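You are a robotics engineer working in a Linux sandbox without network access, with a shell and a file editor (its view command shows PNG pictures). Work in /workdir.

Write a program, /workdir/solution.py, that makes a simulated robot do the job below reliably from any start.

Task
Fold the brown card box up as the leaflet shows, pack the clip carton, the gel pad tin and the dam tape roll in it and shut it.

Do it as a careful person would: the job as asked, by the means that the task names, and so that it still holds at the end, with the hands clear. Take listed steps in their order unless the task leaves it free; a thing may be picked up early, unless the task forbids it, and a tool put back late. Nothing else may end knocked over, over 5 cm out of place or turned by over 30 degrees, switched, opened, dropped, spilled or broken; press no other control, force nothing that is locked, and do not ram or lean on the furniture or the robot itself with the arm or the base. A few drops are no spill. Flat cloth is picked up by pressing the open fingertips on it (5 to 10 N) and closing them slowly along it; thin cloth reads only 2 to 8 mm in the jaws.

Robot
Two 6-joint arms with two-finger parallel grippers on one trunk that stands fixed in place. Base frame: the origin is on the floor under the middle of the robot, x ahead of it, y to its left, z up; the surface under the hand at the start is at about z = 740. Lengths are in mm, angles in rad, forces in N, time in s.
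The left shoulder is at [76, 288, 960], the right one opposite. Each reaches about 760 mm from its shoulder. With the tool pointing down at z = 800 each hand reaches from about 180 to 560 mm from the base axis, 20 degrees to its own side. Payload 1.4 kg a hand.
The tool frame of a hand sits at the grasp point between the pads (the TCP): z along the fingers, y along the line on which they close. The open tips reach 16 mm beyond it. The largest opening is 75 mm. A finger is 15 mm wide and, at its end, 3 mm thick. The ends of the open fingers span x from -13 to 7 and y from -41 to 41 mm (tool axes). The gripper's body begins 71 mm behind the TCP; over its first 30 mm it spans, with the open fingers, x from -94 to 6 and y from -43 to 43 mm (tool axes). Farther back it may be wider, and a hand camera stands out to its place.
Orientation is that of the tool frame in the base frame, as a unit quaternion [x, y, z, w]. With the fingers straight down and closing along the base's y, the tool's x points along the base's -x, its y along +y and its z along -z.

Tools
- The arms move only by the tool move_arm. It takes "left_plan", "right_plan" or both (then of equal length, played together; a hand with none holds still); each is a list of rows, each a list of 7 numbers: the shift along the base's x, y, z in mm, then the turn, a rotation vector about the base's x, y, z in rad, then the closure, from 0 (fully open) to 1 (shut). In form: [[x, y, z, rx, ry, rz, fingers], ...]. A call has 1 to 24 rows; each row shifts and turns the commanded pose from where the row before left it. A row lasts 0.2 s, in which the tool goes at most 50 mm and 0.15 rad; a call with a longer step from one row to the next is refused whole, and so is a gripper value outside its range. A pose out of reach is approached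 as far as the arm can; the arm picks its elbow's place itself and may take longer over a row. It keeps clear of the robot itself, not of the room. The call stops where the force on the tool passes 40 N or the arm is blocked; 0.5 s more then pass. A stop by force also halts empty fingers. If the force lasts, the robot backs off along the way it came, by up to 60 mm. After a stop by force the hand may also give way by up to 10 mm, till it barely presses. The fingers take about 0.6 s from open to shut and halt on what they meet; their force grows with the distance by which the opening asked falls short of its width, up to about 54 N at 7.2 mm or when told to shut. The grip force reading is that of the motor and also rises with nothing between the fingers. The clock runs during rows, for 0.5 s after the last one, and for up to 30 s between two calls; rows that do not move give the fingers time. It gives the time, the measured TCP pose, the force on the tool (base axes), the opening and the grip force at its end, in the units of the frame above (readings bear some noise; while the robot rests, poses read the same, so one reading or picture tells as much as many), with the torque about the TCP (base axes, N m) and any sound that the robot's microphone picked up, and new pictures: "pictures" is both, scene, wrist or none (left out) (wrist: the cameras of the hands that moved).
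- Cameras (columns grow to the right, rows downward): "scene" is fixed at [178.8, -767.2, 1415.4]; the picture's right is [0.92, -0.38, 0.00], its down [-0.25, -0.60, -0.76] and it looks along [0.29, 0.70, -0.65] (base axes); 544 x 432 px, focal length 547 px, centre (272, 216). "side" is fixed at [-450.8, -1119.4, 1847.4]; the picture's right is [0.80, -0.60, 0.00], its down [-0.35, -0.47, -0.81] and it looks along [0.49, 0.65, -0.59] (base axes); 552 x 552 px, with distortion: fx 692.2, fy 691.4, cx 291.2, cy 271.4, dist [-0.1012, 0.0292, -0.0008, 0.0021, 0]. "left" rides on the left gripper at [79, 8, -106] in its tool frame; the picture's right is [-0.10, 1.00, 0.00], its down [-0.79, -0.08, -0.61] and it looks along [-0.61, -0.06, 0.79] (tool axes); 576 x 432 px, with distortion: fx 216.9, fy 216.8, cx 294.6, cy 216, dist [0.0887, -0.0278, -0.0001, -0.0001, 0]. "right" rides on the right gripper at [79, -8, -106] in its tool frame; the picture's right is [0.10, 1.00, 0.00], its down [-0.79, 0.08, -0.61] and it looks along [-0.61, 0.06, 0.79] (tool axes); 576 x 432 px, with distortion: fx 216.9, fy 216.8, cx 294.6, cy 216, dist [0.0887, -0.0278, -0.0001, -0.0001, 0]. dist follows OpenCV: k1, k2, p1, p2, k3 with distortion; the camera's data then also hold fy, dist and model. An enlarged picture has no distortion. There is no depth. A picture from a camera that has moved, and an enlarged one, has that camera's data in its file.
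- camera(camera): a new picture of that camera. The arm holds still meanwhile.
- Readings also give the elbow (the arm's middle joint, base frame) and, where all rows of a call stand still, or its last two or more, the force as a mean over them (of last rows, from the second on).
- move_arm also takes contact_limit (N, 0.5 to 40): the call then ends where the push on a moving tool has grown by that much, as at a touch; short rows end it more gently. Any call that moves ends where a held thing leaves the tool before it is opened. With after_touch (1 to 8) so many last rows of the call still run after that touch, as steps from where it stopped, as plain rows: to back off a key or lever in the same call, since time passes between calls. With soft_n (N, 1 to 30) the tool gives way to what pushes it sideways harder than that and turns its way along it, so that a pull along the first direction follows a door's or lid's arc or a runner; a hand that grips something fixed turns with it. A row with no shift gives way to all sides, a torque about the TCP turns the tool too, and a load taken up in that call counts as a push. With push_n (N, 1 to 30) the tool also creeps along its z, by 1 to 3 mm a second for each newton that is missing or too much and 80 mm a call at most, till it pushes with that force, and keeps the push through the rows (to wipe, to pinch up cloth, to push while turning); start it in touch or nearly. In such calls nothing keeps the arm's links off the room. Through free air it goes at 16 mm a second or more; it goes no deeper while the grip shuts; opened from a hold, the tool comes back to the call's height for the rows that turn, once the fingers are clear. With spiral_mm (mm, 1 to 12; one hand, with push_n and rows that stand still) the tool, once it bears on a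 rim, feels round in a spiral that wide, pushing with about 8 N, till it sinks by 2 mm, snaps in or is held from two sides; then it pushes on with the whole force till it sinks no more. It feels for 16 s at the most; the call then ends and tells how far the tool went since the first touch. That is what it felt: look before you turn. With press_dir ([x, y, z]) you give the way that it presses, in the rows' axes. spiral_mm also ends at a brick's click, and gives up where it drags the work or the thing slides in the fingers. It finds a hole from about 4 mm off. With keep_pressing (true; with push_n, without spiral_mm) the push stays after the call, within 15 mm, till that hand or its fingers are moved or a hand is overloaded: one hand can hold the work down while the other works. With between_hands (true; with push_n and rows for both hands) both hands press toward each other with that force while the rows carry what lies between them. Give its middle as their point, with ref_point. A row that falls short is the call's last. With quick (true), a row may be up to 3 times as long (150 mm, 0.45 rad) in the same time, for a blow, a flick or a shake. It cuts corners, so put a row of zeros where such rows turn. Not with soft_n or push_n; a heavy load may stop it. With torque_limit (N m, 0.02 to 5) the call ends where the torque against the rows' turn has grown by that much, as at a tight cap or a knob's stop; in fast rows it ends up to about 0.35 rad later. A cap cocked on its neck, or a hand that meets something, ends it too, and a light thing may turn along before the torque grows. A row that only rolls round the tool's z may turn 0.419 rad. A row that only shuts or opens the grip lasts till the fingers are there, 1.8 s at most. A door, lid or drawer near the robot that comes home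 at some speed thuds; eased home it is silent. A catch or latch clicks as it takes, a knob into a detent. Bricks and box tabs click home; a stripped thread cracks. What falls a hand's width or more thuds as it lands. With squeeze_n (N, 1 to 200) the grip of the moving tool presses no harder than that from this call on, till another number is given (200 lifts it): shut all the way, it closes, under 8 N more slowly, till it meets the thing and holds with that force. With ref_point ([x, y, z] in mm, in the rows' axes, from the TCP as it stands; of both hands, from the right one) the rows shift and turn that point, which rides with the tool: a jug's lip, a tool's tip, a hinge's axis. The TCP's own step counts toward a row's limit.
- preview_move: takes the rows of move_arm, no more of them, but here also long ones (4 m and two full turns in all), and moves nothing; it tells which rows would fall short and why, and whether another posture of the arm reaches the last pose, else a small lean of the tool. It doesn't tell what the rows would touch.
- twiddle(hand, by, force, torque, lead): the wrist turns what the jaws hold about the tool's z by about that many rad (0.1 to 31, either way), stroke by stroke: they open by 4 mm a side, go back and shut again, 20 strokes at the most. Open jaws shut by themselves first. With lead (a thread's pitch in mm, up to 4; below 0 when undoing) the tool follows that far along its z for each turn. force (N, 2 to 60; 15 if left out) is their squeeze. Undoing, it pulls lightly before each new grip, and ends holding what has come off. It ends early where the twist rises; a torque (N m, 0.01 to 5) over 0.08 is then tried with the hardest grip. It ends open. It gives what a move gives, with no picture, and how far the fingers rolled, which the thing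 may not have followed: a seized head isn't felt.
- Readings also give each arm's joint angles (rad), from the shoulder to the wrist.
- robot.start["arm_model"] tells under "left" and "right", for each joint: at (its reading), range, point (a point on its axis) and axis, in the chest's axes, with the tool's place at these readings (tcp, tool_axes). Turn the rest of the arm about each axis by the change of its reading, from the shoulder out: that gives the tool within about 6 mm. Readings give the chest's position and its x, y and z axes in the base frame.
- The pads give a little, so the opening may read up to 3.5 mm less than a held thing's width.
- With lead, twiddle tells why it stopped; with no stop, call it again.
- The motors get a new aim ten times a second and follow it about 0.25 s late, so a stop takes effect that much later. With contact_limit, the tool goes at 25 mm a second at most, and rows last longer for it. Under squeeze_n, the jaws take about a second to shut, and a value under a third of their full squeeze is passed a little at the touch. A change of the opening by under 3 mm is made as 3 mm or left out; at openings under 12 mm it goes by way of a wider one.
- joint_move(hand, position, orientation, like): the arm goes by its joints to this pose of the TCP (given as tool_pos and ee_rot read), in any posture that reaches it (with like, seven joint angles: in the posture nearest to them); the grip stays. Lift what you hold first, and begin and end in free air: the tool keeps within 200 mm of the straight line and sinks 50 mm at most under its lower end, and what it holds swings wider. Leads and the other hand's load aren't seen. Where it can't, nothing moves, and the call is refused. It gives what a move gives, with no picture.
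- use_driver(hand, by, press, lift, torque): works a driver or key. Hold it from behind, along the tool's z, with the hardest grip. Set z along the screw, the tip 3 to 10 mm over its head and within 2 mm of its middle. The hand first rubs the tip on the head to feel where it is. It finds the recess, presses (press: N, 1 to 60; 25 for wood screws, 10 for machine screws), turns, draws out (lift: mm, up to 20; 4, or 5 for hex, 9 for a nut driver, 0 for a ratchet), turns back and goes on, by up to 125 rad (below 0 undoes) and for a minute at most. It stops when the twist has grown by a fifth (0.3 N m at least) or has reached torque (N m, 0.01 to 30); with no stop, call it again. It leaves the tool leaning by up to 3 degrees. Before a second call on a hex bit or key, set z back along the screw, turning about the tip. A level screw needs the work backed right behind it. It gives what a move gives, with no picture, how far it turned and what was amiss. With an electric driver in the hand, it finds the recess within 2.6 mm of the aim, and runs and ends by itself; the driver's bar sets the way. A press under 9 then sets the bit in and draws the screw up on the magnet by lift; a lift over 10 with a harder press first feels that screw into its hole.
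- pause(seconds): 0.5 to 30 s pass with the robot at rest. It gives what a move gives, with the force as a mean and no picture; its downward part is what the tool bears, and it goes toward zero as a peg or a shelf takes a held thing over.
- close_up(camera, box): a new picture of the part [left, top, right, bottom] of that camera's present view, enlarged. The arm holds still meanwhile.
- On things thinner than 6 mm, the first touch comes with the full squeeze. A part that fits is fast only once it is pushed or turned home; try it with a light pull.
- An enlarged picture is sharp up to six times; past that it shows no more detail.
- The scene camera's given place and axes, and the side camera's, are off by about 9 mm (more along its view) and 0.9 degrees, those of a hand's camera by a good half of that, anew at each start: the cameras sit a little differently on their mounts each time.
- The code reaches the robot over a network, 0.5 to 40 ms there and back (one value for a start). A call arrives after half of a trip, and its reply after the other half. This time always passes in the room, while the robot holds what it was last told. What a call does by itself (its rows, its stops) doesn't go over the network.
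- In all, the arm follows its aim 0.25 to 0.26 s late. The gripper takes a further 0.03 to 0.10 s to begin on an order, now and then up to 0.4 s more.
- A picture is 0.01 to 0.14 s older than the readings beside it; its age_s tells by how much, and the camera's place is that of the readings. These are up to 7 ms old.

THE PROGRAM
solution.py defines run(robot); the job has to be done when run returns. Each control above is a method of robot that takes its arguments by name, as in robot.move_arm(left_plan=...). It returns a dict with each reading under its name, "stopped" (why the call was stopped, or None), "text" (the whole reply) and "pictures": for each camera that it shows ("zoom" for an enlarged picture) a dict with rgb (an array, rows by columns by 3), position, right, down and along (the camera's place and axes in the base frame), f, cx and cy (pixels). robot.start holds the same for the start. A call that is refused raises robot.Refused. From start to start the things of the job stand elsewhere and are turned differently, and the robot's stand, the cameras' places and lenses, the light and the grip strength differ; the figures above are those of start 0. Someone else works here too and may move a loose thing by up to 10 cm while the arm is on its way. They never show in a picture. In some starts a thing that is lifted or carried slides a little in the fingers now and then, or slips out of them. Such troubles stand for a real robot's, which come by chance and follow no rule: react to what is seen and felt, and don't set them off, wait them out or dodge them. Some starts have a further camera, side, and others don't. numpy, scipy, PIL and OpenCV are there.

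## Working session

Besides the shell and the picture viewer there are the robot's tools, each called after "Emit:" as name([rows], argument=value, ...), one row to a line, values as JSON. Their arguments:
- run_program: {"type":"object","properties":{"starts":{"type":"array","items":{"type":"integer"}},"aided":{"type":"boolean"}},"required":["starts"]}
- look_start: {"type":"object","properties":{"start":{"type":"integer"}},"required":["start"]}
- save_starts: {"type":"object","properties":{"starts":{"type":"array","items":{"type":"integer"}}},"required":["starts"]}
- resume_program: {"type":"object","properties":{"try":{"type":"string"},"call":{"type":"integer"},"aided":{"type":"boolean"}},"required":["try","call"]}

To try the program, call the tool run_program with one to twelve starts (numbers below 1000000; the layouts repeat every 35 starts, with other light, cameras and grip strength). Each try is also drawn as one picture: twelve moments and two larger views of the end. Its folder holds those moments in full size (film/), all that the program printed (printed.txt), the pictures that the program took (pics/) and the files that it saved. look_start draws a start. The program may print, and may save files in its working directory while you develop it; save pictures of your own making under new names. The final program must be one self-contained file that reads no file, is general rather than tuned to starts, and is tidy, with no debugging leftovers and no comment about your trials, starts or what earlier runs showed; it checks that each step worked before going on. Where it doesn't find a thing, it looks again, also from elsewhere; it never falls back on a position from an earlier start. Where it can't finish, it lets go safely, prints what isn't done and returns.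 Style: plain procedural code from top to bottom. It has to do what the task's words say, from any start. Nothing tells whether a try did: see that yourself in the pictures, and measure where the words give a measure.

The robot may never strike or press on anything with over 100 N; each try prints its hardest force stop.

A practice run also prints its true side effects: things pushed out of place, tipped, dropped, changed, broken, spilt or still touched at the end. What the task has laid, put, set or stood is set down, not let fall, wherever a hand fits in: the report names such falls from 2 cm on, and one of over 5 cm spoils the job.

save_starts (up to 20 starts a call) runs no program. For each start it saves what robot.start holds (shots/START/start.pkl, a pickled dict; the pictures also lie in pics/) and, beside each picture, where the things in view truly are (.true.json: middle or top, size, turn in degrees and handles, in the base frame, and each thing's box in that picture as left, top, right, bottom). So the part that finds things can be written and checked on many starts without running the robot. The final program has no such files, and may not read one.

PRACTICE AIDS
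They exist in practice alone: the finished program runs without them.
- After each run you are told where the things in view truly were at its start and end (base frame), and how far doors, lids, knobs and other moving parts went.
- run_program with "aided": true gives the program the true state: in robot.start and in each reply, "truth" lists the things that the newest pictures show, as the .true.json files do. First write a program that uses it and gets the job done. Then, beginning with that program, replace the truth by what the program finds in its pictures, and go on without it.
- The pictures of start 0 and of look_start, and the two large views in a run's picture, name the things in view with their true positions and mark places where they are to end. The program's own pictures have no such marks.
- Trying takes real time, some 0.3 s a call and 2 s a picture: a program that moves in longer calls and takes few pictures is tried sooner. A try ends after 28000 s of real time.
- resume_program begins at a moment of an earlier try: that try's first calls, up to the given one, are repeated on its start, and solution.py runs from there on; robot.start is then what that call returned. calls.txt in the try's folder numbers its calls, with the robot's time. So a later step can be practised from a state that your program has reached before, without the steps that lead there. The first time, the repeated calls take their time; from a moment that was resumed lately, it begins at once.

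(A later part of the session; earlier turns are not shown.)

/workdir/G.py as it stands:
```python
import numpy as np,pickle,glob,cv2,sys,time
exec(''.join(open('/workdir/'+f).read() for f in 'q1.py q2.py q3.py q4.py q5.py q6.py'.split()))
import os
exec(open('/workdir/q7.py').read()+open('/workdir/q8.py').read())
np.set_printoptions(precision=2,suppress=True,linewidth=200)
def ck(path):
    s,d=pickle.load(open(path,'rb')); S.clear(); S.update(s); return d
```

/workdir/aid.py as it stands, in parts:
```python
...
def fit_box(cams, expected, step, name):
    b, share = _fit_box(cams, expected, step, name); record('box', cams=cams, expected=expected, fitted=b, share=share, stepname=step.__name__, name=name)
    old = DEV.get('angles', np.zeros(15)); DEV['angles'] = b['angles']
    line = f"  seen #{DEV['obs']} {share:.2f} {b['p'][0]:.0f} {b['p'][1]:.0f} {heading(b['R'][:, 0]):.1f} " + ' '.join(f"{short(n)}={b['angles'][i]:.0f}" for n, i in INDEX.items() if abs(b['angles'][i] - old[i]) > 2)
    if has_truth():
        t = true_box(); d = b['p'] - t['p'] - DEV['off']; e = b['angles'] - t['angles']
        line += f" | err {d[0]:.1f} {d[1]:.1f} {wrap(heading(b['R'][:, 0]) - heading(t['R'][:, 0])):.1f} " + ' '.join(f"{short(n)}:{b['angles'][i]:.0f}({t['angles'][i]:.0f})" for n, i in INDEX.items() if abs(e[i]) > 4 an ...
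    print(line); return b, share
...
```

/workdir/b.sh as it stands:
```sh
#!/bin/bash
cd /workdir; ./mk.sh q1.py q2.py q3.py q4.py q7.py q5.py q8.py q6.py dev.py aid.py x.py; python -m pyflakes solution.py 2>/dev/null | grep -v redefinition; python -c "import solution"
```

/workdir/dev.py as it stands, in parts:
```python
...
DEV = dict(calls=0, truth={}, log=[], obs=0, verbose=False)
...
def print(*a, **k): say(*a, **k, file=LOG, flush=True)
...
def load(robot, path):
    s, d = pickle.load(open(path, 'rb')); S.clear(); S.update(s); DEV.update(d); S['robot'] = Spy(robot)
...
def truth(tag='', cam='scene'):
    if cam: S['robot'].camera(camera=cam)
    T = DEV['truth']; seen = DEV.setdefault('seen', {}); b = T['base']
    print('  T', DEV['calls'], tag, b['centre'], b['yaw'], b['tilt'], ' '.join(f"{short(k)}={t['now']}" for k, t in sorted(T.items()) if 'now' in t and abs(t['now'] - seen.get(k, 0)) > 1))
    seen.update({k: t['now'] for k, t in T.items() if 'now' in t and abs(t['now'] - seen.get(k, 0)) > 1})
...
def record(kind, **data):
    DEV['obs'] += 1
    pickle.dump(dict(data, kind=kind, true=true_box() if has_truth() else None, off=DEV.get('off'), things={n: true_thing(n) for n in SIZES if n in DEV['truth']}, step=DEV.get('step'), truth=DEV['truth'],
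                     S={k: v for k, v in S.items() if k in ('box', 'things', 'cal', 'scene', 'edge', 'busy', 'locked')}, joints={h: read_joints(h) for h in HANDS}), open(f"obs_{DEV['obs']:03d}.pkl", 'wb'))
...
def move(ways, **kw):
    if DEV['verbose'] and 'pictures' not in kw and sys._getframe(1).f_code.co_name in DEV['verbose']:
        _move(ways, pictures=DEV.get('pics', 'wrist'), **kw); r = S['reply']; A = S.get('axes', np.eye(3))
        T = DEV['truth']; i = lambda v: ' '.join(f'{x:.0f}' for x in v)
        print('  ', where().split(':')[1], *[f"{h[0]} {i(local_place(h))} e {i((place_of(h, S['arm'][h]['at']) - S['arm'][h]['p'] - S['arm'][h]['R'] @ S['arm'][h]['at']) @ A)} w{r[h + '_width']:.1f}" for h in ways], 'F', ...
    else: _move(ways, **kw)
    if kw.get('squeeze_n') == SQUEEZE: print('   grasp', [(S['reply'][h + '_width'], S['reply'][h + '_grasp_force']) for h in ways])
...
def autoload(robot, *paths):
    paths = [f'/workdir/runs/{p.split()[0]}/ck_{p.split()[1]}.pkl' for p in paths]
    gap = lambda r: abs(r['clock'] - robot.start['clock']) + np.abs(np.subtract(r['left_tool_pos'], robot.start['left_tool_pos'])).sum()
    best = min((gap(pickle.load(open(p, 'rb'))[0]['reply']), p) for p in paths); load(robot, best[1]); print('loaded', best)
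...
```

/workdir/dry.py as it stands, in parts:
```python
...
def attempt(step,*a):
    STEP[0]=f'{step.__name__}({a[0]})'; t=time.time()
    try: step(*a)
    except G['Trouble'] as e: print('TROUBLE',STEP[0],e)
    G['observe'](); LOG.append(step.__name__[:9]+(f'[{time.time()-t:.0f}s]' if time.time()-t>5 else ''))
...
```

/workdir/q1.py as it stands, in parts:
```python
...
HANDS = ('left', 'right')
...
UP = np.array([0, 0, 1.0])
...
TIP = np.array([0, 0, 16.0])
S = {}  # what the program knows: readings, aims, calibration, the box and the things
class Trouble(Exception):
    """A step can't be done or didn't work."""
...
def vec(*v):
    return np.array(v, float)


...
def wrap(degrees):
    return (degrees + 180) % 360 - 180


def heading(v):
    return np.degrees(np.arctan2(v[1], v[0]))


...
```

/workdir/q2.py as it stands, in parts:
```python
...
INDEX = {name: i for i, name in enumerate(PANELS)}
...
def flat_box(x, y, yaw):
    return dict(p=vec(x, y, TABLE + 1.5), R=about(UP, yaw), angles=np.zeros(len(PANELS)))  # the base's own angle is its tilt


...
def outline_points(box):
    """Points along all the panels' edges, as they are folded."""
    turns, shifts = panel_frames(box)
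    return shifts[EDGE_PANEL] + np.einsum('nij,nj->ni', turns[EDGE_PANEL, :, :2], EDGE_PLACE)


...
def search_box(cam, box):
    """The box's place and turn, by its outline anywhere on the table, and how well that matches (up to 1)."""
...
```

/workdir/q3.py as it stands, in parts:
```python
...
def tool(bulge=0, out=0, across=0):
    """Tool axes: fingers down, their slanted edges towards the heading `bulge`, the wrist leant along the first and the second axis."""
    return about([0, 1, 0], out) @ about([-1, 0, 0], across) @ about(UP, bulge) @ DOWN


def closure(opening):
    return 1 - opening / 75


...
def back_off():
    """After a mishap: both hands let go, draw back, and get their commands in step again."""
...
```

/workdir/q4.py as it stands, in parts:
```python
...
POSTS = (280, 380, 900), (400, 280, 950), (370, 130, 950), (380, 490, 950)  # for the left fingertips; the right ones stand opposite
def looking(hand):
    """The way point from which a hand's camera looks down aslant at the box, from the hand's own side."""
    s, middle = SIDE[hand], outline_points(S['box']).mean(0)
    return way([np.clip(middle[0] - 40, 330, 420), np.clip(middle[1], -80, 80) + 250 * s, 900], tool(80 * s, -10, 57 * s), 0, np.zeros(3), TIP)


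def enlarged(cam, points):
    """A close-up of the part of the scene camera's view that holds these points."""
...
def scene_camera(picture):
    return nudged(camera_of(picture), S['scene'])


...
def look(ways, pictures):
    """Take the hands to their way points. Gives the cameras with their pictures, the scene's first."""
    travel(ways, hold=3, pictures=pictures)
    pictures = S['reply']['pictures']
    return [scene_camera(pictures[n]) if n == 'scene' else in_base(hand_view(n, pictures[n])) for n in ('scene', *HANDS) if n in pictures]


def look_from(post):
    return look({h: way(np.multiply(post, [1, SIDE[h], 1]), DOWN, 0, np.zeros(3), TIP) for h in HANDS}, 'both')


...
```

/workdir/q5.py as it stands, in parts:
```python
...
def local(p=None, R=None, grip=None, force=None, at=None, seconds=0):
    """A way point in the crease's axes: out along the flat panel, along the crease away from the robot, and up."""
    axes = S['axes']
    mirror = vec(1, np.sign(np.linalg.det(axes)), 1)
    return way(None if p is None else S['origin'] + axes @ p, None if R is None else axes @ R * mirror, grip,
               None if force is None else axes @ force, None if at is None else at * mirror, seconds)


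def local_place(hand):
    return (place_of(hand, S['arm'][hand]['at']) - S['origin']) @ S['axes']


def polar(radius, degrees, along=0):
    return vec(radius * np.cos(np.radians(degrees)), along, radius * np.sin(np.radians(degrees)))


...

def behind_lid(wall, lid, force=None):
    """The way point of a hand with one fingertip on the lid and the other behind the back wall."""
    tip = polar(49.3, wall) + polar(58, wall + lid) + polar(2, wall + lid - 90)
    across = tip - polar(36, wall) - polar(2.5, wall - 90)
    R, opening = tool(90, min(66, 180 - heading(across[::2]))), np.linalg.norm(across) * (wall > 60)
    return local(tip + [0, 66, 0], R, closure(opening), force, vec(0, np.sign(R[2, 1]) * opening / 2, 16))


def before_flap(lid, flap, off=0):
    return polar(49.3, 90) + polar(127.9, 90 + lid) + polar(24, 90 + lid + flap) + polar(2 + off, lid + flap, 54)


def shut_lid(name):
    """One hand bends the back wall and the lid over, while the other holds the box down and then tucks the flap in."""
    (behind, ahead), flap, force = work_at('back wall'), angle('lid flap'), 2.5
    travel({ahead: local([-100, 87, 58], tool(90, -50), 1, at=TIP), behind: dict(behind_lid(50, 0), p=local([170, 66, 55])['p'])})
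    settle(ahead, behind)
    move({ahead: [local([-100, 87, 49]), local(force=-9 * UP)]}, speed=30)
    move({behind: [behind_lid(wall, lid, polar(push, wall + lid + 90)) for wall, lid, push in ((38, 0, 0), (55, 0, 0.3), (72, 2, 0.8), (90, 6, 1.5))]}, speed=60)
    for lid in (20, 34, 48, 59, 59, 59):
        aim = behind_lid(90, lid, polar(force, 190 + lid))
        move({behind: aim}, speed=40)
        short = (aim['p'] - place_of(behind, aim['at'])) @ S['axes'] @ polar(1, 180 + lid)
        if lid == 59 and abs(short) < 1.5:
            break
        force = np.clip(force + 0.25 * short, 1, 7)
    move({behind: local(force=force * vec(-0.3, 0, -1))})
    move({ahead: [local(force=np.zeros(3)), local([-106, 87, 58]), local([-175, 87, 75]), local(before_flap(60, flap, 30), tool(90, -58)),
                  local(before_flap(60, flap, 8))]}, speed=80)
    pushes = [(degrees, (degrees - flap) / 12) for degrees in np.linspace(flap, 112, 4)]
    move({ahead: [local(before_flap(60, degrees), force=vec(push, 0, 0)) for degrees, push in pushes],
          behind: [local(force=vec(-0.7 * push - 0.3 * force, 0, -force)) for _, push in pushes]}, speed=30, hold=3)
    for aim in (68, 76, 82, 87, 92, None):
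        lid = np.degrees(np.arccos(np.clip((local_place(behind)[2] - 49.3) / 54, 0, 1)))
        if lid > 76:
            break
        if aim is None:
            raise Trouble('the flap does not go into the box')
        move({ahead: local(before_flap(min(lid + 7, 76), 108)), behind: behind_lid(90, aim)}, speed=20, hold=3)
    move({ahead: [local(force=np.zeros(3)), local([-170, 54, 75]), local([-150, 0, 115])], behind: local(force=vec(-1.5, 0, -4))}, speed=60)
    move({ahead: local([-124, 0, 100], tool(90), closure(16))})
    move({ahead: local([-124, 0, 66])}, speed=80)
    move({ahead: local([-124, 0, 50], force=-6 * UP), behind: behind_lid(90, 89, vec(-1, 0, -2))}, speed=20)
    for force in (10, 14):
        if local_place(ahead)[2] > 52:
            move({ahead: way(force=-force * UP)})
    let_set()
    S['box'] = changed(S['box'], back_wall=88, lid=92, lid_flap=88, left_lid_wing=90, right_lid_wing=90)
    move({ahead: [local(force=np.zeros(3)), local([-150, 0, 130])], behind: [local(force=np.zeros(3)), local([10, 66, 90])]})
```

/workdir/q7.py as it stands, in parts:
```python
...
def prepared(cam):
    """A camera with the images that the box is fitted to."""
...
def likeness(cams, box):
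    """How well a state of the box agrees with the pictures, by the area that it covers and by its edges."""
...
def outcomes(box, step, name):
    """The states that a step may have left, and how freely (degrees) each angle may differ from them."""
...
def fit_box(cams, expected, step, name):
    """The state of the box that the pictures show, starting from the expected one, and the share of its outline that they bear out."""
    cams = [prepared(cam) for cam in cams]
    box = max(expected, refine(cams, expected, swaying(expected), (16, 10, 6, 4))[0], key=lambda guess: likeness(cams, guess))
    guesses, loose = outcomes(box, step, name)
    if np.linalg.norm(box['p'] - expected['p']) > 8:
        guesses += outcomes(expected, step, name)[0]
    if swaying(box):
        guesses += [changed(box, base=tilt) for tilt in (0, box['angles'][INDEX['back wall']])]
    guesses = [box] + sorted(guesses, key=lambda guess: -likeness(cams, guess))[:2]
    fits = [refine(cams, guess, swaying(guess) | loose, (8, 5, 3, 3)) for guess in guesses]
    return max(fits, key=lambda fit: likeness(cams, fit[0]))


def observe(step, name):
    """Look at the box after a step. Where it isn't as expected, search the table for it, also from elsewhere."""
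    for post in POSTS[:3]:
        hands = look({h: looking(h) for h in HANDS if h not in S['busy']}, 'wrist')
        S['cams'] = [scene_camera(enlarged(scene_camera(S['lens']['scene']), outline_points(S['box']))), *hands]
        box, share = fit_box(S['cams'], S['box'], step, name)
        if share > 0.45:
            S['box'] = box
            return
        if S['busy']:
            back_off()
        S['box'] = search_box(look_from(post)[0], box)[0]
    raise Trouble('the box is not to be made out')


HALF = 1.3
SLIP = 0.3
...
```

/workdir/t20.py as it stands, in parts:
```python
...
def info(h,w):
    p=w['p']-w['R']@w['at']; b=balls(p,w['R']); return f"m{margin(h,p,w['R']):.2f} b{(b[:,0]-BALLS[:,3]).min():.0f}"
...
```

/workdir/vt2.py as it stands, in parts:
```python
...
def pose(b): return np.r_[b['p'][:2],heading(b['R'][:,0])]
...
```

View /workdir/pics/s.png

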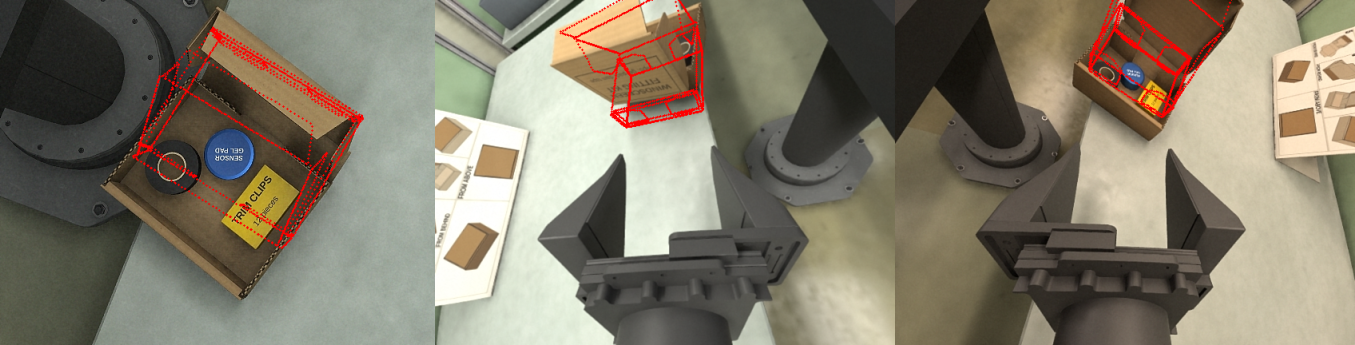

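```bash
cd /workdir && cat > t26.py <<'E'
exec(open('G.py').read())
short = lambda n: ''.join(w[0] for w in n.split()) if n != 'lid' else n
def climb(cams, box, names):
    def state(v): return dict(flat_box(*v[:3]), angles=v[3:])
    values = np.r_[box['p'][:2], heading(box['R'][:, 0]), box['angles']]
    steps = np.diag(np.r_[2, 2, np.ones(len(values) - 2)])[[0, 1, 2, *(3 + INDEX[name] for name in names)]]
    for size in (16, 16, 8, 8, 8, 4, 4, 2):
        for step in steps:
            values = max((values + k * size * step for k in (0, -1, 1)), key=lambda v: likeness(cams, state(v)))
    return state(values)
def show(b,t,tag):
    d=b['angles']-t['angles']
    print(tag,f"{b['p'][0]-t['p'][0]:5.1f} {b['p'][1]-t['p'][1]:5.1f} {wrap(heading(b['R'][:,0])-heading(t['R'][:,0])):5.1f} "+' '.join(f"{short(n)}={b['angles'][i]:.0f}({t['angles'][i]:.0f})" for n,i in INDEX.items() if abs(d[i])>3))
for run,first,ns in (('089_start84',47,(47,49,51)),('086_start72',43,(43,)),('086_start72',44,(44,46,48))):
    e=pickle.load(open(f'runs/{run}/obs_{first:03d}.pkl','rb'))['expected']
    for n in ns:
        o=pickle.load(open(f'runs/{run}/obs_{n:03d}.pkl','rb')); S.clear(); S.update(o['S']); S['box']=e; t=o['true']; t['p']=t['p']+o['off']*[1,1,0]
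        cams=[prepared(c) for c in o['cams']]; show(e,t,f'{run} {n} expected'); t0=time.time()
        guesses,loose=outcomes(e,shut_lid,'lid'); g=max(guesses+[e],key=lambda g:likeness(cams,g))
        b=climb(cams,g,loose); show(b,t,f'   climb {likeness(cams,b):.0f} / {likeness(cams,t):.0f}')
        b,share=fit_box(o['cams'],b,shut_lid,'lid'); show(b,t,f'   fit {share:.2f} {time.time()-t0:.1f}s')
E
python t26.py
```

```text
089_start84 47 expected  11.2  53.3  17.3 bw=36(62) lid=0(30) lf=67(84)
   climb 3972 / 3743   3.2   1.3  -0.7 bw=39(62) lid=48(30) lf=52(84)
   fit 0.68 10.8s   0.1  -0.8  -0.4 bw=46(62) lf=72(84)
089_start84 49 expected  11.0  53.2  17.4 bw=36(48) lid=0(30) lf=67(84)
   climb 4581 / 4592  -1.0  -2.8  -0.6 bw=41(48) lid=38(30) lf=78(84)
   fit 0.74 11.3s   0.2  -0.8  -0.2 
089_start84 51 expected  11.2  53.3  17.3 bw=36(48) lid=0(30) lf=67(84)
   climb 4227 / 4742  -4.8  -2.7  -0.7 bw=33(48) lid=46(30) lf=60(84)
   fit 0.69 10.4s  -0.5  -1.1  -0.4 
086_start72 43 expected  -1.1  34.6   4.1 bw=88(51) lid=92(54) lf=88(36)
   climb 3827 / 3891   2.9  -1.4   0.1 lid=50(54) lf=42(36)
   fit 0.83 11.3s   1.8   0.6   0.2 
086_start72 44 expected  26.6  82.5   6.4 bw=88(26) lid=92(52) lf=88(39) rlw=90(87) llw=90(86)
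   climb 2779 / 4364  26.6  34.5  18.4 bw=51(26) lf=68(39) rlw=90(87) llw=90(86)
   fit 0.16 11.3s  21.3  39.4  13.2 bw=52(26) lid=49(52) lf=72(39) rlw=90(87) llw=90(86)
086_start72 46 expected  26.3  82.6   6.7 bw=88(27) lid=92(52) lf=88(39) rlw=90(87) llw=90(86)
   climb 3509 / 4492  10.3   2.6   4.7 bw=45(27) lid=32(52) lf=84(39) rlw=90(87) llw=90(86)
   fit 0.81 14.0s   1.5   0.1   0.1 lf=34(39) rlw=90(87) llw=90(86)
086_start72 48 expected  26.6  82.5   6.4 bw=88(27) lid=92(52) lf=88(39) rlw=90(87) llw=90(86)
   climb 3021 / 4411  18.6  22.5  10.4 bw=43(27) lf=28(39) rlw=90(87) llw=90(86)
   fit 0.50 13.8s   7.0  30.4  -0.1 bw=37(27) rlw=90(87) llw=90(86)
```

```bash
cd /workdir && python - <<'E'
s=open('q7.py').read()
s=s.replace('''    if np.linalg.norm(box['p'] - expected['p']) > 8:
        guesses += outcomes(expected, step, name)[0]
''','')
s=s.replace('''    cams = [prepared(cam) for cam in cams]
    box = max(expected''','''    box = max(expected''')
old=s[s.index("def observe(step, name):"):s.index("HALF = 1.3")]
new='''def climb(cams, box, step, name):
    """Shift, turn and bend a box that has been knocked about, in ever smaller steps, towards what the pictures show."""
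    def state(v):
        return dict(flat_box(*v[:3]), angles=v[3:])

    guesses, loose = outcomes(box, step, name)
    values = np.r_[box['p'][:2], heading(box['R'][:, 0]), max([box] + guesses, key=lambda guess: likeness(cams, guess))['angles']]
    changes = np.diag(np.r_[2, 2, np.ones(len(values) - 2)])[[0, 1, 2, *(3 + INDEX[panel] for panel in loose if loose[panel] > 2)]]
    for size in (16, 16, 8, 8, 8, 4, 4, 2):
        for change in changes:
            values = max((values + k * size * change for k in (0, -1, 1)), key=lambda v: likeness(cams, state(v)))
    return state(values)


def observe(step, name):
    """Look at the box after a step. Where it isn't as expected, search for it nearby, then all over the table, also from elsewhere."""
    expected = S['box']
    for post in POSTS[:3]:
        hands = look({h: looking(h) for h in HANDS if h not in S['busy']}, 'wrist')
        S['cams'] = [scene_camera(enlarged(scene_camera(S['lens']['scene']), outline_points(S['box']))), *hands]
        cams = [prepared(cam) for cam in S['cams']]
        box, share = fit_box(cams, S['box'], step, name)
        if share < 0.65:
            box, share = max((box, share), fit_box(cams, climb(cams, expected, step, name), step, name), key=lambda fit: fit[1])
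        if share > 0.45:
            S['box'] = box
            return
        if S['busy']:
            back_off()
        S['box'] = search_box(look_from(post)[0], expected)[0]
    S['box'] = expected
    raise Trouble('the box is not to be made out')


'''
open('q7.py','w').write(s.replace(old,new))
s=open('aid.py').read()
s=s.replace("record('box', cams=cams, expected","record('box', cams=S['cams'], expected")
open('aid.py','w').write(s)
s=open('q5.py').read()
old=s[s.index("def before_flap"):s.index("    move({behind: local(force=force * vec(-0.3, 0, -1))})")]
new=old.replace('''def before_flap(lid, flap, off=0):
    return polar(49.3, 90) + polar(127.9, 90 + lid) + polar(24, 90 + lid + flap) + polar(2 + off, lid + flap, 54)
''','''def before_flap(lid, flap, off=0, push=0):
    """The way point of a hand with one fingertip before the flap. The other meets the front wall as the flap is turned in."""
    def tip(flap, off):
        return polar(49.3, 90) + polar(127.9, 90 + lid) + polar(24, 90 + lid + flap) + polar(2 + off, lid + flap, 54)

    across = tip(TUCK, 0) - [-140, 54, 36]
    R, opening = tool(90, -heading(across[::2])), np.linalg.norm(across)
    return local(tip(flap, off), R, closure(opening), vec(push, 0, 0), vec(0, np.sign(R[2, 1]) * opening / 2, 16))
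''')
s=s.replace(old,new)
old=s[s.index("    move({ahead: [local(force=np.zeros(3)), local([-106, 87, 58])"):s.index("    move({ahead: local([-124, 0, 100], tool(90), closure(16))})")]
new='''    move({ahead: [local(force=np.zeros(3)), local([-106, 87, 58]), local([-190, 87, 75]), before_flap(60, flap, 35), before_flap(60, flap, 8)]}, speed=80)
    parts = np.linspace(0, 1, 4)
    move({ahead: [before_flap(60, flap + (TUCK - flap) * part, 0, 5 * part) for part in parts],
          behind: [local(force=vec(-0.3 * force - 2.6 * part, 0, -force - 2 * part)) for part in parts]}, speed=30, hold=3)
    for aim in (66, 72, 78, 84, 90, None):
        lid = np.degrees(np.arccos(np.clip((local_place(behind)[2] - 49.3) / 54, 0, 1)))
        if lid > 75:
            break
        if aim is None:
            raise Trouble('the flap does not go into the box')
        move({ahead: before_flap(np.clip(lid + 6, aim - 10, 76), TUCK, 0, 5), behind: behind_lid(90, aim)}, speed=20, hold=3)
    move({ahead: [local(force=np.zeros(3)), local([-170, 54, 85]), local([-150, 0, 125])], behind: local(force=vec(-1.5, 0, -4))}, speed=60)
'''
s=s.replace(old,new)
s=s.replace("move({ahead: local([-124, 0, 100], tool(90), closure(16))})","move({ahead: local([-124, 0, 100], tool(90), closure(16), at=TIP)})")
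s=s.replace("def behind_lid(","TUCK = 107  # degrees to which the flap is bent on its way into the box\n\n\ndef behind_lid(")
open('q5.py','w').write(s)
E
cat > x.py <<'E'
def run(robot):
    autoload(robot,'086_start72 390','089_start84 455'); DEV['verbose']=['shut_lid']
    attempt(shut_lid,'lid'); truth()
E
./b.sh; cat dry.py | head -40
```

```text
"""python dry.py LAYOUTS [-v] [-eEDGE]: plays all stages with ideal outcomes"""
import sys,pickle,numpy as np,os,io,contextlib,json,glob,time
from scipy.spatial.transform import Rotation as Rot
G={}; exec(''.join(open('/workdir/'+f).read() for f in 'q1.py q2.py q3.py q4.py q5.py q6.py'.split()),G); S=G['S']
np.set_printoptions(precision=0,suppress=True,linewidth=200)
EDGES=dict(zip(range(23),[176,180,176,212,324,310,284,290,300,220,164,244,172,212,316,188,184,220,140,232,232,290,188]))
class Fake:
    class Refused(Exception): pass
    def __getattr__(s,n): return lambda **kw: dict(S['reply'],stopped=None,text='click')
om=G['move']
GX,GY=[a.ravel() for a in np.meshgrid(np.arange(-140,140,8.),np.arange(-180,290,8.))]
def surface():
    T,t=G['panel_frames'](S['box'])
    return np.vstack([G['outline_points'](S['box'])]+[np.c_[GX,GY][G['within'](p[3],GX,GY)]@T[i][:,:2].T+t[i] for i,p in enumerate(G['PANELS'].values())])
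SEEN=set()
def mv(ways,**kw):
    w={h:x if isinstance(x,list) else [x] for h,x in ways.items()}
    path=G['sample'](w,kw.get('speed',200),kw.get('turn',.65)); info=[]; pts=surface(); bad=False
    fr=sys._getframe(1); trav=fr.f_code.co_name=='travel'
    while fr.f_code.co_name in('travel','lift_off','let_go','hold_down','take_from_end','grip_card'): fr=fr.f_back
    ln=f'{fr.f_lineno} {fr.f_code.co_name}{" travel"*trav}'
    for h in path:
        m=min(G['margin'](h,s['p'],s['R']) for s in path[h]); e=min((G['balls'](s['p'],s['R'])[:,0]-G['BALLS'][:,3]).min() for s in path[h])
        c=min(G['clearance'](s['p'],s['R'],75*(1-s['grip']),pts[np.linalg.norm((pts-s['p']-s['R']@[0,0,16])@s['R']*[1,0.4,1],axis=1)>32]) for s in path[h]) if trav else 99
        info.append(f'{h[0]} m={m:.2f} x={e:.0f} c={c:.0f}'); bad|=m<.08 or e<145 or c<2
    n=len(next(iter(path.values()))); pose=lambda h,i:(path[h][i] if h in path else S['arm'][h])
    g=min(G['gap_between'](*[G['balls'](pose(h,i)['p'],pose(h,i)['R']) for h in G['HANDS']]) for i in range(n)); bad|=g<15
    if (bad and ln not in SEEN) or '-v' in sys.argv: print(f"{'!!' if bad else '  '} {STEP[0]} {ln} {info} gap={g:.0f} {[np.round(path[h][-1]['p']) for h in path]}")
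    if bad and '-a' not in sys.argv: SEEN.add(ln)
    try: om(ways,**kw)
    except G['Trouble'] as e:
        print('   ',ln,e)
        for h in path: S['arm'][h].update(path[h][-1])
    r=S['reply']=dict(S['reply']); S['n']=S.get('n',0)+1
    for h in path:
        a=S['arm'][h]; q=G['joints_for'](h,a['p'],a['R'])
        if q is None: continue
        p,R=G['forward'](h,q)[:2]
        r[h+'_tool_pos']=p; r[h+'_ee_rot']=Rot.from_matrix(R).as_quat(); r[h+'_width']={14:sys._getframe(1).f_locals.get('width'),12:50}.get(kw.get('squeeze_n'),6)
G['move']=mv; STEP=['']
```

```bash
cd /workdir && cat > dry2.py <<'E'
"""python dry2.py CK 'code': plays code with ideal outcomes"""
import sys,pickle,numpy as np
from scipy.spatial.transform import Rotation as Rot
G={}; exec(''.join(open('/workdir/'+f+'.py').read() for f in 'q1 q2 q3 q4 q7 q5 q8 q6'.split()),G); S=G['S']
np.set_printoptions(precision=0,suppress=True,linewidth=200)
class Fake:
    class Refused(Exception): pass
    def __getattr__(s,n): return lambda **kw: dict(S['reply'],stopped=None,text='')
S.update(pickle.load(open(sys.argv[1],'rb'))[0]); S['robot']=Fake(); om=G['move']
def mv(ways,**kw):
    w={h:x if isinstance(x,list) else [x] for h,x in ways.items()}
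    path=G['sample'](w,kw.get('speed',200),kw.get('turn',.65)); info=[]; fr=sys._getframe(1)
    while fr.f_code.co_name in('travel','lift_off','let_go','hold_down','take_from_end','grip_card'): fr=fr.f_back
    om(ways,**kw); r=S['reply']=dict(S['reply'])
    for h in path:
        m=min(G['margin'](h,s['p'],s['R']) for s in path[h]); e=min((G['balls'](s['p'],s['R'])[:,0]-G['BALLS'][:,3]).min() for s in path[h]); a=S['arm'][h]
        low=min((G['balls'](s['p'],s['R'])[2:,2]-G['BALLS'][2:,3]).min() for s in path[h])-740
        q=G['joints_for'](h,a['p'],a['R']); p,R=G['forward'](h,q)[:2]; r[h+'_tool_pos']=p; r[h+'_ee_rot']=Rot.from_matrix(R).as_quat(); r[h+'_width']=6
        tips=[(a['p']+a['R']@[0,k*37.5*(1-a['grip']),16]-S.get('origin',0))@S.get('axes',np.eye(3)) for k in (1,-1)]
        info.append(f"{h[0]} m={m:.2f} x={e:.0f} low={low:.0f} tips {tips[0]} {tips[1]} lean {np.degrees(np.arccos(-a['R'][2,2])):.0f} cmd-off {np.linalg.norm(a['sent'][0]-p):.0f}")
    n=len(next(iter(path.values()))); pose=lambda h,i:(path[h][i] if h in path else S['arm'][h])
    g=min(G['gap_between'](*[G['balls'](pose(h,i)['p'],pose(h,i)['R']) for h in G['HANDS']]) for i in range(n))
    print(fr.f_lineno,' | '.join(info),f'gap={g:.0f}')
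G['move']=mv; G['settle']=lambda *a,**k:None
exec(sys.argv[2],G)
E
python dry2.py runs/089_start84/ck_455.pkl "shut_lid('lid')"
```

```text
1424 r m=0.49 x=295 low=70 tips [-100.   87.   58.] [-100.   87.   58.] lean 50 cmd-off 18 | l m=0.04 x=295 low=50 tips [170.  66.  55.] [170.  66.  55.] lean 66 cmd-off 11 gap=265
1426 r m=0.68 x=377 low=61 tips [-100.   87.   49.] [-100.   87.   49.] lean 50 cmd-off 69 gap=265
1427 l m=0.33 x=360 low=51 tips [25. 66. 42.] [ -4.  66. 107.] lean 66 cmd-off 8 gap=109
1430 l m=0.43 x=360 low=67 tips [11. 66. 39.] [-18.  66. 104.] lean 66 cmd-off 23 gap=95
1430 l m=0.48 x=360 low=68 tips [ 3. 66. 36.] [-31.  66.  99.] lean 62 cmd-off 8 gap=83
1430 l m=0.62 x=360 low=71 tips [ 2. 66. 36.] [-42.  66.  90.] lean 50 cmd-off 5 gap=76
1430 l m=0.80 x=360 low=76 tips [ 2. 66. 36.] [-49.  66.  81.] lean 41 cmd-off 22 gap=72
1435 l m=0.82 x=360 low=78 tips [ 2. 66. 36.] [-49.  66.  81.] lean 41 cmd-off 23 gap=72
1436 r m=0.33 x=344 low=61 tips [-136.   54.  107.] [-158.   54.   53.] lean 68 cmd-off 15 gap=72
1438 r m=0.34 x=344 low=53 tips [-118.   54.   90.] [-140.   54.   36.] lean 68 cmd-off 19 | l m=0.82 x=360 low=78 tips [ 2. 66. 36.] [-49.  66.  81.] lean 41 cmd-off 29 gap=100
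1446 r m=0.35 x=344 low=54 tips [-118.   54.   92.] [-140.   54.   36.] lean 68 cmd-off 15 | l m=0.75 x=359 low=79 tips [ 3. 66. 36.] [-52.  66.  75.] lean 35 cmd-off 28 gap=97
1446 r m=0.36 x=344 low=51 tips [-122.   54.   75.] [-140.   54.   36.] lean 66 cmd-off 14 | l m=0.68 x=359 low=80 tips [ 2. 66. 36.] [-55.  66.  69.] lean 30 cmd-off 27 gap=97
1446 r m=0.43 x=344 low=52 tips [-124.   54.   61.] [-140.   54.   36.] lean 58 cmd-off 23 | l m=0.60 x=359 low=80 tips [ 2. 66. 36.] [-56.  66.  63.] lean 25 cmd-off 26 gap=96
1446 r m=0.57 x=344 low=54 tips [-125.   54.   56.] [-140.   54.   36.] lean 53 cmd-off 26 | l m=0.51 x=359 low=79 tips [ 2. 66. 36.] [-57.  66.  57.] lean 20 cmd-off 26 gap=94
1447 r m=0.60 x=290 low=55 tips [-150.    0.  125.] [-165.    0.  105.] lean 53 cmd-off 3 | l m=0.51 x=359 low=79 tips [ 2. 66. 36.] [-57.  66.  57.] lean 20 cmd-off 25 gap=94
1448 r m=0.44 x=290 low=128 tips [-116.    0.  100.] [-132.    0.  100.] lean 0 cmd-off 6 gap=42
1449 r m=0.47 x=291 low=102 tips [-116.    0.   66.] [-132.    0.   66.] lean 0 cmd-off 14 gap=33
1450 r m=0.56 x=291 low=86 tips [-116.    0.   50.] [-132.    0.   50.] lean 0 cmd-off 30 | l m=0.41 x=359 low=78 tips [ 2. 66. 36.] [-58.  66.  52.] lean 15 cmd-off 17 gap=21
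1456 r m=0.37 x=291 low=86 tips [-142.    0.  130.] [-158.    0.  130.] lean 0 cmd-off 14 | l m=0.41 x=359 low=78 tips [70. 66. 74.] [10. 66. 90.] lean 15 cmd-off 9 gap=21
```

Emit:
resume_program(try="086_start72", call=390, aided=true)

```text
start 72: the program ran to its end; ended at 1110 s after 24 calls; force stops 0; side effects: none; picture: runs/090_start72/film.png
truly, at the start (base frame, mm): brown card box middle [410.0, 40.0, 741.0], turned -60.0 degrees; clip carton middle [284.0, -246.0, 750.0], turned -103.0 degrees; brown card box inside top [412.0, 41.0, 743.0], turned -60.0 degrees; gel pad tin middle [396.0, -265.0, 749.0], turned -176.0 degrees; dam tape roll middle [381.0, 395.0, 749.0], turned 132.0 degrees; brown card box left side middle [354.0, 136.0, 741.0], turned to -0.0 degrees (shut 90.0, open 0.0); brown card box left back ear middle [435.0, 183.0, 741.0], turned to 0.0 degrees (shut 90.0, open 0.0); brown card box left front ear middle [272.0, 89.0, 741.0], turned to -0.0 degrees (shut 90.0, open 0.0); brown card box back wall middle [491.0, 87.0, 741.0], turned to -0.0 degrees (shut 90.0, open 0.0); brown card box inner wall middle [281.0, -35.0, 741.0], turned to 0.0 degrees (shut 90.0, open 0.0); brown card box left lid wing middle [520.0, 220.0, 741.0], turned to 0.0 degrees (shut 90.0, open 0.0); brown card box wall top middle [305.0, -21.0, 741.0], turned to -0.0 degrees (shut 90.0, open 0.0); brown card box front wall middle [329.0, -7.0, 741.0], turned to -0.0 degrees (shut 90.0, open 0.0); brown card box right front ear middle [383.0, -104.0, 741.0], turned to -0.0 degrees (shut 90.0, open 0.0); brown card box lid middle [568.0, 131.0, 741.0], turned to -0.0 degrees (shut 90.0, open 0.0); brown card box right side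 middle [466.0, -56.0, 741.0], turned to -0.0 degrees (shut 90.0, open 0.0)
truly, at the end (base frame, mm): brown card box middle [389.0, -23.0, 741.0], turned -2.0 degrees; clip carton middle [436.0, -24.0, 753.0], turned -93.0 degrees; brown card box inside top [389.0, -22.0, 743.0], turned -2.0 degrees; gel pad tin middle [380.0, -1.0, 752.0], turned 154.0 degrees; dam tape roll middle [338.0, -40.0, 752.0], turned 130.0 degrees; brown card box left back ear middle [332.0, 45.0, 766.0], turned to 89.4 degrees (shut 90.0, open 0.0); brown card box back wall middle [392.0, 47.0, 766.0], turned to 87.5 degrees (shut 90.0, open 0.0); brown card box wall top middle [386.0, -89.0, 791.0], turned to 90.2 degrees (shut 90.0, open 0.0); brown card box right back ear middle [451.0, 40.0, 766.0], turned to 89.4 degrees (shut 90.0, open 0.0); brown card box front wall middle [386.0, -93.0, 766.0], turned to 89.4 degrees (shut 90.0, open 0.0); brown card box left front ear middle [329.0, -87.0, 766.0], turned to 89.6 degrees (shut 90.0, open 0.0); brown card box inner wall middle [387.0, -85.0, 766.0], turned to 89.0 degrees (shut 90.0, open 0.0); brown card box lid flap middle [387.0, -81.0, 767.0], turned to 85.6 degrees (shut 90.0, open 0.0); brown card box lid middle [389.0, -16.0, 789.0], turned to 94.1 degrees (shut 90.0, open 0.0); brown card box left lid wing middle [307.0, -15.0, 770.0], turned to 89.1 degrees (shut 90.0, open 0.0); brown card box left side middle [302.0, -20.0, 766.0], turned to 89.9 degrees (shut 90.0, open 0.0)
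truly, parts that move: brown card box left side turns from 90 (shut) to 0 (open) degrees: -0 at the start, -0 to 90 on the way, 89.9 at the end; brown card box left back ear turns from 90 (shut) to 0 (open) degrees: 0 at the start, 0 to 90.1 on the way, 89.4 at the end; brown card box left front ear turns from 90 (shut) to 0 (open) degrees: -0 at the start, -0 to 89.6 on the way, 89.6 at the end; brown card box back wall turns from 90 (shut) to 0 (open) degrees: -0 at the start, -0 to 90.5 on the way, 87.5 at the end; brown card box inner wall turns from 90 (shut) to 0 (open) degrees: 0 at the start, 0 to 89 on the way, 89 at the end; brown card box left lid wing turns from 90 (shut) to 0 (open) degrees: 0 at the start, 0 to 89.4 on the way, 89.1 at the end; brown card box wall top turns from 90 (shut) to 0 (open) degrees: -0 at the start, -0 to 90.4 on the way, 90.2 at the end; brown card box front wall turns from 90 (shut) to 0 (open) degrees: -0 at the start, -0 to 89.4 on the way, 89.4 at the end
```

Emit:
resume_program(try="089_start84", call=455, aided=true)

```text
start 84: the program ran to its end; ended at 1285 s after 28 calls; force stops 0; side effects: none; picture: runs/091_start84/film.png
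truly, at the start (base frame, mm): brown card box middle [460.0, 130.0, 741.0], turned -118.0 degrees; clip carton middle [472.0, -173.0, 750.0], turned -13.0 degrees; brown card box inside top [461.0, 129.0, 743.0], turned -118.0 degrees; gel pad tin middle [486.0, -73.0, 749.0], turned -130.0 degrees; dam tape roll middle [595.0, 521.0, 749.0], turned 22.0 degrees; brown card box inner wall middle [328.0, 200.0, 741.0], turned to -0.0 degrees (shut 90.0, open 0.0); brown card box wall top middle [352.0, 187.0, 741.0], turned to -0.0 degrees (shut 90.0, open 0.0); brown card box front wall middle [377.0, 174.0, 741.0], turned to -0.0 degrees (shut 90.0, open 0.0); brown card box left front ear middle [428.0, 273.0, 741.0], turned to -0.0 degrees (shut 90.0, open 0.0); brown card box right front ear middle [324.0, 77.0, 741.0], turned to -0.0 degrees (shut 90.0, open 0.0); brown card box left side middle [512.0, 228.0, 741.0], turned to 0.0 degrees (shut 90.0, open 0.0); brown card box right side middle [407.0, 32.0, 741.0], turned to 0.0 degrees (shut 90.0, open 0.0); brown card box back wall middle [542.0, 86.0, 741.0], turned to -0.0 degrees (shut 90.0, open 0.0); brown card box left back ear middle [594.0, 184.0, 741.0], turned to 0.0 degrees (shut 90.0, open 0.0); brown card box right back ear middle [490.0, -12.0, 741.0], turned to 0.0 degrees (shut 90.0, open 0.0)
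truly, at the end (base frame, mm): brown card box middle [397.0, -1.0, 741.0], turned 0.0 degrees; clip carton middle [442.0, 3.0, 753.0], turned 89.0 degrees; brown card box inside top [397.0, 0.0, 743.0], turned 0.0 degrees; gel pad tin middle [385.0, 24.0, 752.0], turned -144.0 degrees; dam tape roll middle [347.0, -19.0, 752.0], turned -98.0 degrees; brown card box lid middle [398.0, 96.0, 843.0], turned to 42.1 degrees (shut 90.0, open 0.0); brown card box lid flap middle [397.0, 75.0, 914.0], turned to 67.6 degrees (shut 90.0, open 0.0); brown card box left lid wing middle [315.0, 79.0, 846.0], turned to 88.5 degrees (shut 90.0, open 0.0); brown card box wall top middle [396.0, -67.0, 790.0], turned to 90.6 degrees (shut 90.0, open 0.0); brown card box front wall middle [396.0, -71.0, 766.0], turned to 89.4 degrees (shut 90.0, open 0.0); brown card box left front ear middle [339.0, -67.0, 766.0], turned to 89.6 degrees (shut 90.0, open 0.0); brown card box inner wall middle [396.0, -63.0, 766.0], turned to 88.6 degrees (shut 90.0, open 0.0); brown card box right lid wing middle [480.0, 77.0, 846.0], turned to 89.2 degrees (shut 90.0, open 0.0); brown card box back wall middle [398.0, 84.0, 761.0], turned to 50.4 degrees (shut 90.0, open 0.0); brown card box right front ear middle [454.0, -68.0, 766.0], turned to 89.6 degrees (shut 90.0, open 0.0); brown card box left back ear middle [339.0, 65.0, 766.0], turned to 89.4 degrees (shut 90.0, open 0.0)
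truly, parts that move: brown card box inner wall turns from 90 (shut) to 0 (open) degrees: -0 at the start, -0 to 108.9 on the way, 88.6 at the end; brown card box wall top turns from 90 (shut) to 0 (open) degrees: -0 at the start, -0.1 to 94.8 on the way, 90.6 at the end; brown card box front wall turns from 90 (shut) to 0 (open) degrees: -0 at the start, -1.7 to 90.7 on the way, 89.4 at the end; brown card box left front ear turns from 90 (shut) to 0 (open) degrees: -0 at the start, -9.2 to 154 on the way, 89.6 at the end; brown card box right front ear turns from 90 (shut) to 0 (open) degrees: -0 at the start, -13.1 to 154.5 on the way, 89.6 at the end; brown card box left side turns from 90 (shut) to 0 (open) degrees: 0 at the start, 0 to 139 on the way, 90.6 at the end; brown card box right side turns from 90 (shut) to 0 (open) degrees: 0 at the start, 0 to 140.9 on the way, 89.8 at the end; brown card box back wall turns from 90 (shut) to 0 (open) degrees: -0 at the start, -0.9 to 90.5 on the way, 50.4 at the end
```

```bash
cd /workdir; for d in runs/090* runs/091*; do cut -c1-170 $d/log.txt | tail -14; done
```

```text
   1430 l -26 64 94 e 5 -2 -5 w71.0 F -2 -0 -2 | lid=29
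   1430 l -37 64 84 e 5 -2 -5 w71.0 F -2 0 -3 | lid=46
   1430 l -42 64 77 e 7 -2 -4 w68.2 F -1 0 -3 | lid=56
   1435 l -42 64 76 e 6 -2 -5 w68.2 F -1 0 -3 | 
   1436 r -136 55 101 e 0 1 -6 w58.7 F 0 0 0 | 
   1438 r -116 54 88 e 2 -0 -2 w58.7 l -43 64 74 e 6 -2 -7 w68.0 F 5 0 0 | lid=60 lf=111
   1446 r -120 55 77 e 3 1 5 w39.8 l -44 64 63 e 8 -2 -12 w68.0 F 5 0 0 | 390 -21 741 -2 0 lid=76 lf=96
   1447 r -149 -1 123 e 1 -1 -2 w39.8 l -45 64 63 e 8 -2 -12 w68.2 F 0 0 0 | 
   1448 r -122 -2 99 e 2 -2 -1 w16.0 F 0 0 0 | 390 -23 741 -2 0 
   1449 r -124 -3 65 e 0 -3 -1 w15.8 F 0 0 0 | bw=87 lid=86 lf=92 rbe=89
   1450 r -124 -2 49 e 0 -2 -1 w16.0 l -56 64 49 e 2 -2 -3 w62.2 F 0 0 -6 | lid=93 lf=87
   1456 r -150 1 132 e -0 1 2 w16.0 l 14 64 88 e 4 -2 -2 w62.2 F 0 0 0 | 
  seen #41 0.83 386 -22 -1.9 bw=87 lid=92 lf=88 | err 1.0 0.6 0.3 
  T 414  [389.0, -23.0, 741.0] -2.0 0 lbe=89.4 rs=89.5
   1430 l -45 64 76 e 3 -2 -5 w68.3 F -1 -0 -2 | lid=58
   1430 l -45 64 76 e 4 -2 -4 w68.3 F -1 -0 -1 | 
   1430 l -45 64 76 e 4 -2 -5 w68.3 F -0 -0 -1 | 
   1435 l -45 64 77 e 4 -2 -4 w68.2 F -0 0 -1 | 
   1436 r -136 54 101 e -0 0 -6 w58.9 F 0 0 0 | 
   1438 r -117 56 87 e 1 2 -3 w58.9 l -46 65 76 e 3 -1 -5 w68.2 F 5 0 0 | lf=110
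   1446 r -119 55 80 e 3 1 4 w44.9 l -49 65 68 e 3 -1 -6 w68.2 F 5 0 0 | 398 -18 741 -1 0 bw=87 lid=75 lf=89
   1446 r -123 57 69 e 2 3 11 w26.0 l -49 66 68 e 6 -0 -1 w65.1 F 5 0 0 | 398 -16 741 -1 0 
   1446 r -123 58 69 e 2 4 11 w25.9 l -49 66 68 e 7 -0 5 w65.0 F 5 0 0 | bw=89 lid=73
   1446 r -123 58 69 e 2 4 11 w25.9 l -50 66 68 e 8 -0 10 w65.0 F 5 0 0 | bw=90 fw=90 lid=71 lf=92
   1446 r -124 59 67 e 0 5 11 w25.9 l -51 66 68 e 7 -0 17 w61.6 F 5 0 0 | 
Drawing back: the flap does not go into the box
  seen #47 0.70 399 -5 -0.8 bw=48 lid=45 | err 0.8 -1.1 -0.5 
  T 483  [397.0, -1.0, 741.0] 0.0 0 bw=50.4 fw=89.4 lbe=89.4 lid=42.1 lf=67.6 rbe=89.1 rs=89.8
```

```bash
cd /workdir && python - <<'E'
s=open('q5.py').read()
old=s[s.index("def before_flap"):s.index("def shut_lid")]
new='''def astride_flap(lid, flap, off=0, force=None):
    """The way point of a hand with one fingertip on the flap and the other on the lid."""
    crease = polar(49.3, 90) + polar(127.9, 90 + lid, 54)
    tip = crease + polar(24, 90 + lid + flap) + polar(2 + off, lid + flap)
    across = crease - polar(18, 90 + lid) + polar(2, lid) - tip
    R, opening = tool(90, -heading(across[::2])), np.linalg.norm(across)
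    return local(tip, R, closure(opening), force, vec(0, -np.sign(R[0, 1]) * opening / 2, 16))


'''
s=s.replace(old,new).replace("TUCK = 107  # degrees to which the flap is bent on its way into the box\n\n\n","")
old=s[s.index("    move({ahead: [local(force=np.zeros(3)), local([-106, 87, 58])"):s.index("    move({ahead: local([-124, 0, 100], tool(90), closure(16), at=TIP)})")]
new='''    over = astride_flap(58, flap, 8)
    move({ahead: [local(force=np.zeros(3)), local([-106, 87, 58]), local([-175, 87, 75]), local([-180, 54, 140]), over | dict(p=over['p'] + 40 * UP)]}, speed=100)
    move({ahead: over}, speed=50)
    parts = np.linspace(0, 1, 4)
    move({ahead: [astride_flap(60, flap + (112 - flap) * part, 0, vec(3.8, 0, -0.5) * part) for part in parts],
          behind: [local(force=vec(-0.3 * force - 2.4 * part, 0, -force)) for part in parts]}, speed=30, hold=3)
    move({ahead: [astride_flap(lid, 112, 0, vec(3.8, 0, -1.5)) for lid in (68, 76)], behind: [behind_lid(90, lid) for lid in (66, 74)]}, speed=20, hold=3)
    for force in (3, 5, 7):
        if local_place(ahead)[2] > 60:
            move({ahead: local(force=vec(3.8, 0, -force))}, hold=3)
    if local_place(ahead)[2] > 62:
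        raise Trouble('the flap does not go into the box')
    move({behind: local(force=vec(-1.5, 0, -4))})
    move({ahead: [local(force=np.zeros(3)), local([-165, 54, 90]), local([-150, 0, 125])]}, speed=60)
'''
s=s.replace(old,new)
open('q5.py','w').write(s)
E
./b.sh; python dry2.py runs/089_start84/ck_455.pkl "shut_lid('lid')" | tail -11
```

```text
1420 r m=0.49 x=295 low=70 tips [-100.   87.   58.] [-100.   87.   58.] lean 50 cmd-off 18 | l m=0.04 x=295 low=50 tips [170.  66.  55.] [170.  66.  55.] lean 66 cmd-off 11 gap=265
1422 r m=0.68 x=377 low=61 tips [-100.   87.   49.] [-100.   87.   49.] lean 50 cmd-off 69 gap=265
1423 l m=0.33 x=360 low=51 tips [25. 66. 42.] [ -4.  66. 107.] lean 66 cmd-off 8 gap=109
1426 l m=0.43 x=360 low=67 tips [11. 66. 39.] [-18.  66. 104.] lean 66 cmd-off 23 gap=95
1426 l m=0.48 x=360 low=68 tips [ 3. 66. 36.] [-31.  66.  99.] lean 62 cmd-off 8 gap=83
1426 l m=0.62 x=360 low=71 tips [ 2. 66. 36.] [-42.  66.  90.] lean 50 cmd-off 5 gap=76
1426 l m=0.80 x=360 low=76 tips [ 2. 66. 36.] [-49.  66.  81.] lean 41 cmd-off 22 gap=72
1431 l m=0.82 x=360 low=78 tips [ 2. 66. 36.] [-49.  66.  81.] lean 41 cmd-off 23 gap=72Traceback (most recent call last):
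  File "/workdir/dry2.py", line 25, in <module>
    exec(sys.argv[2],G)
    ~~~~^^^^^^^^^^^^^^^
  File "<string>", line 1, in <module>
  File "<string>", line 1433, in shut_lid
  File "/workdir/dry2.py", line 14, in mv
    om(ways,**kw); r=S['reply']=dict(S['reply'])
    ~~^^^^^^^^^^^
  File "<string>", line 247, in move
  File "<string>", line 235, in aims
Trouble: the right hand does not reach [452. -69. 908.]
```

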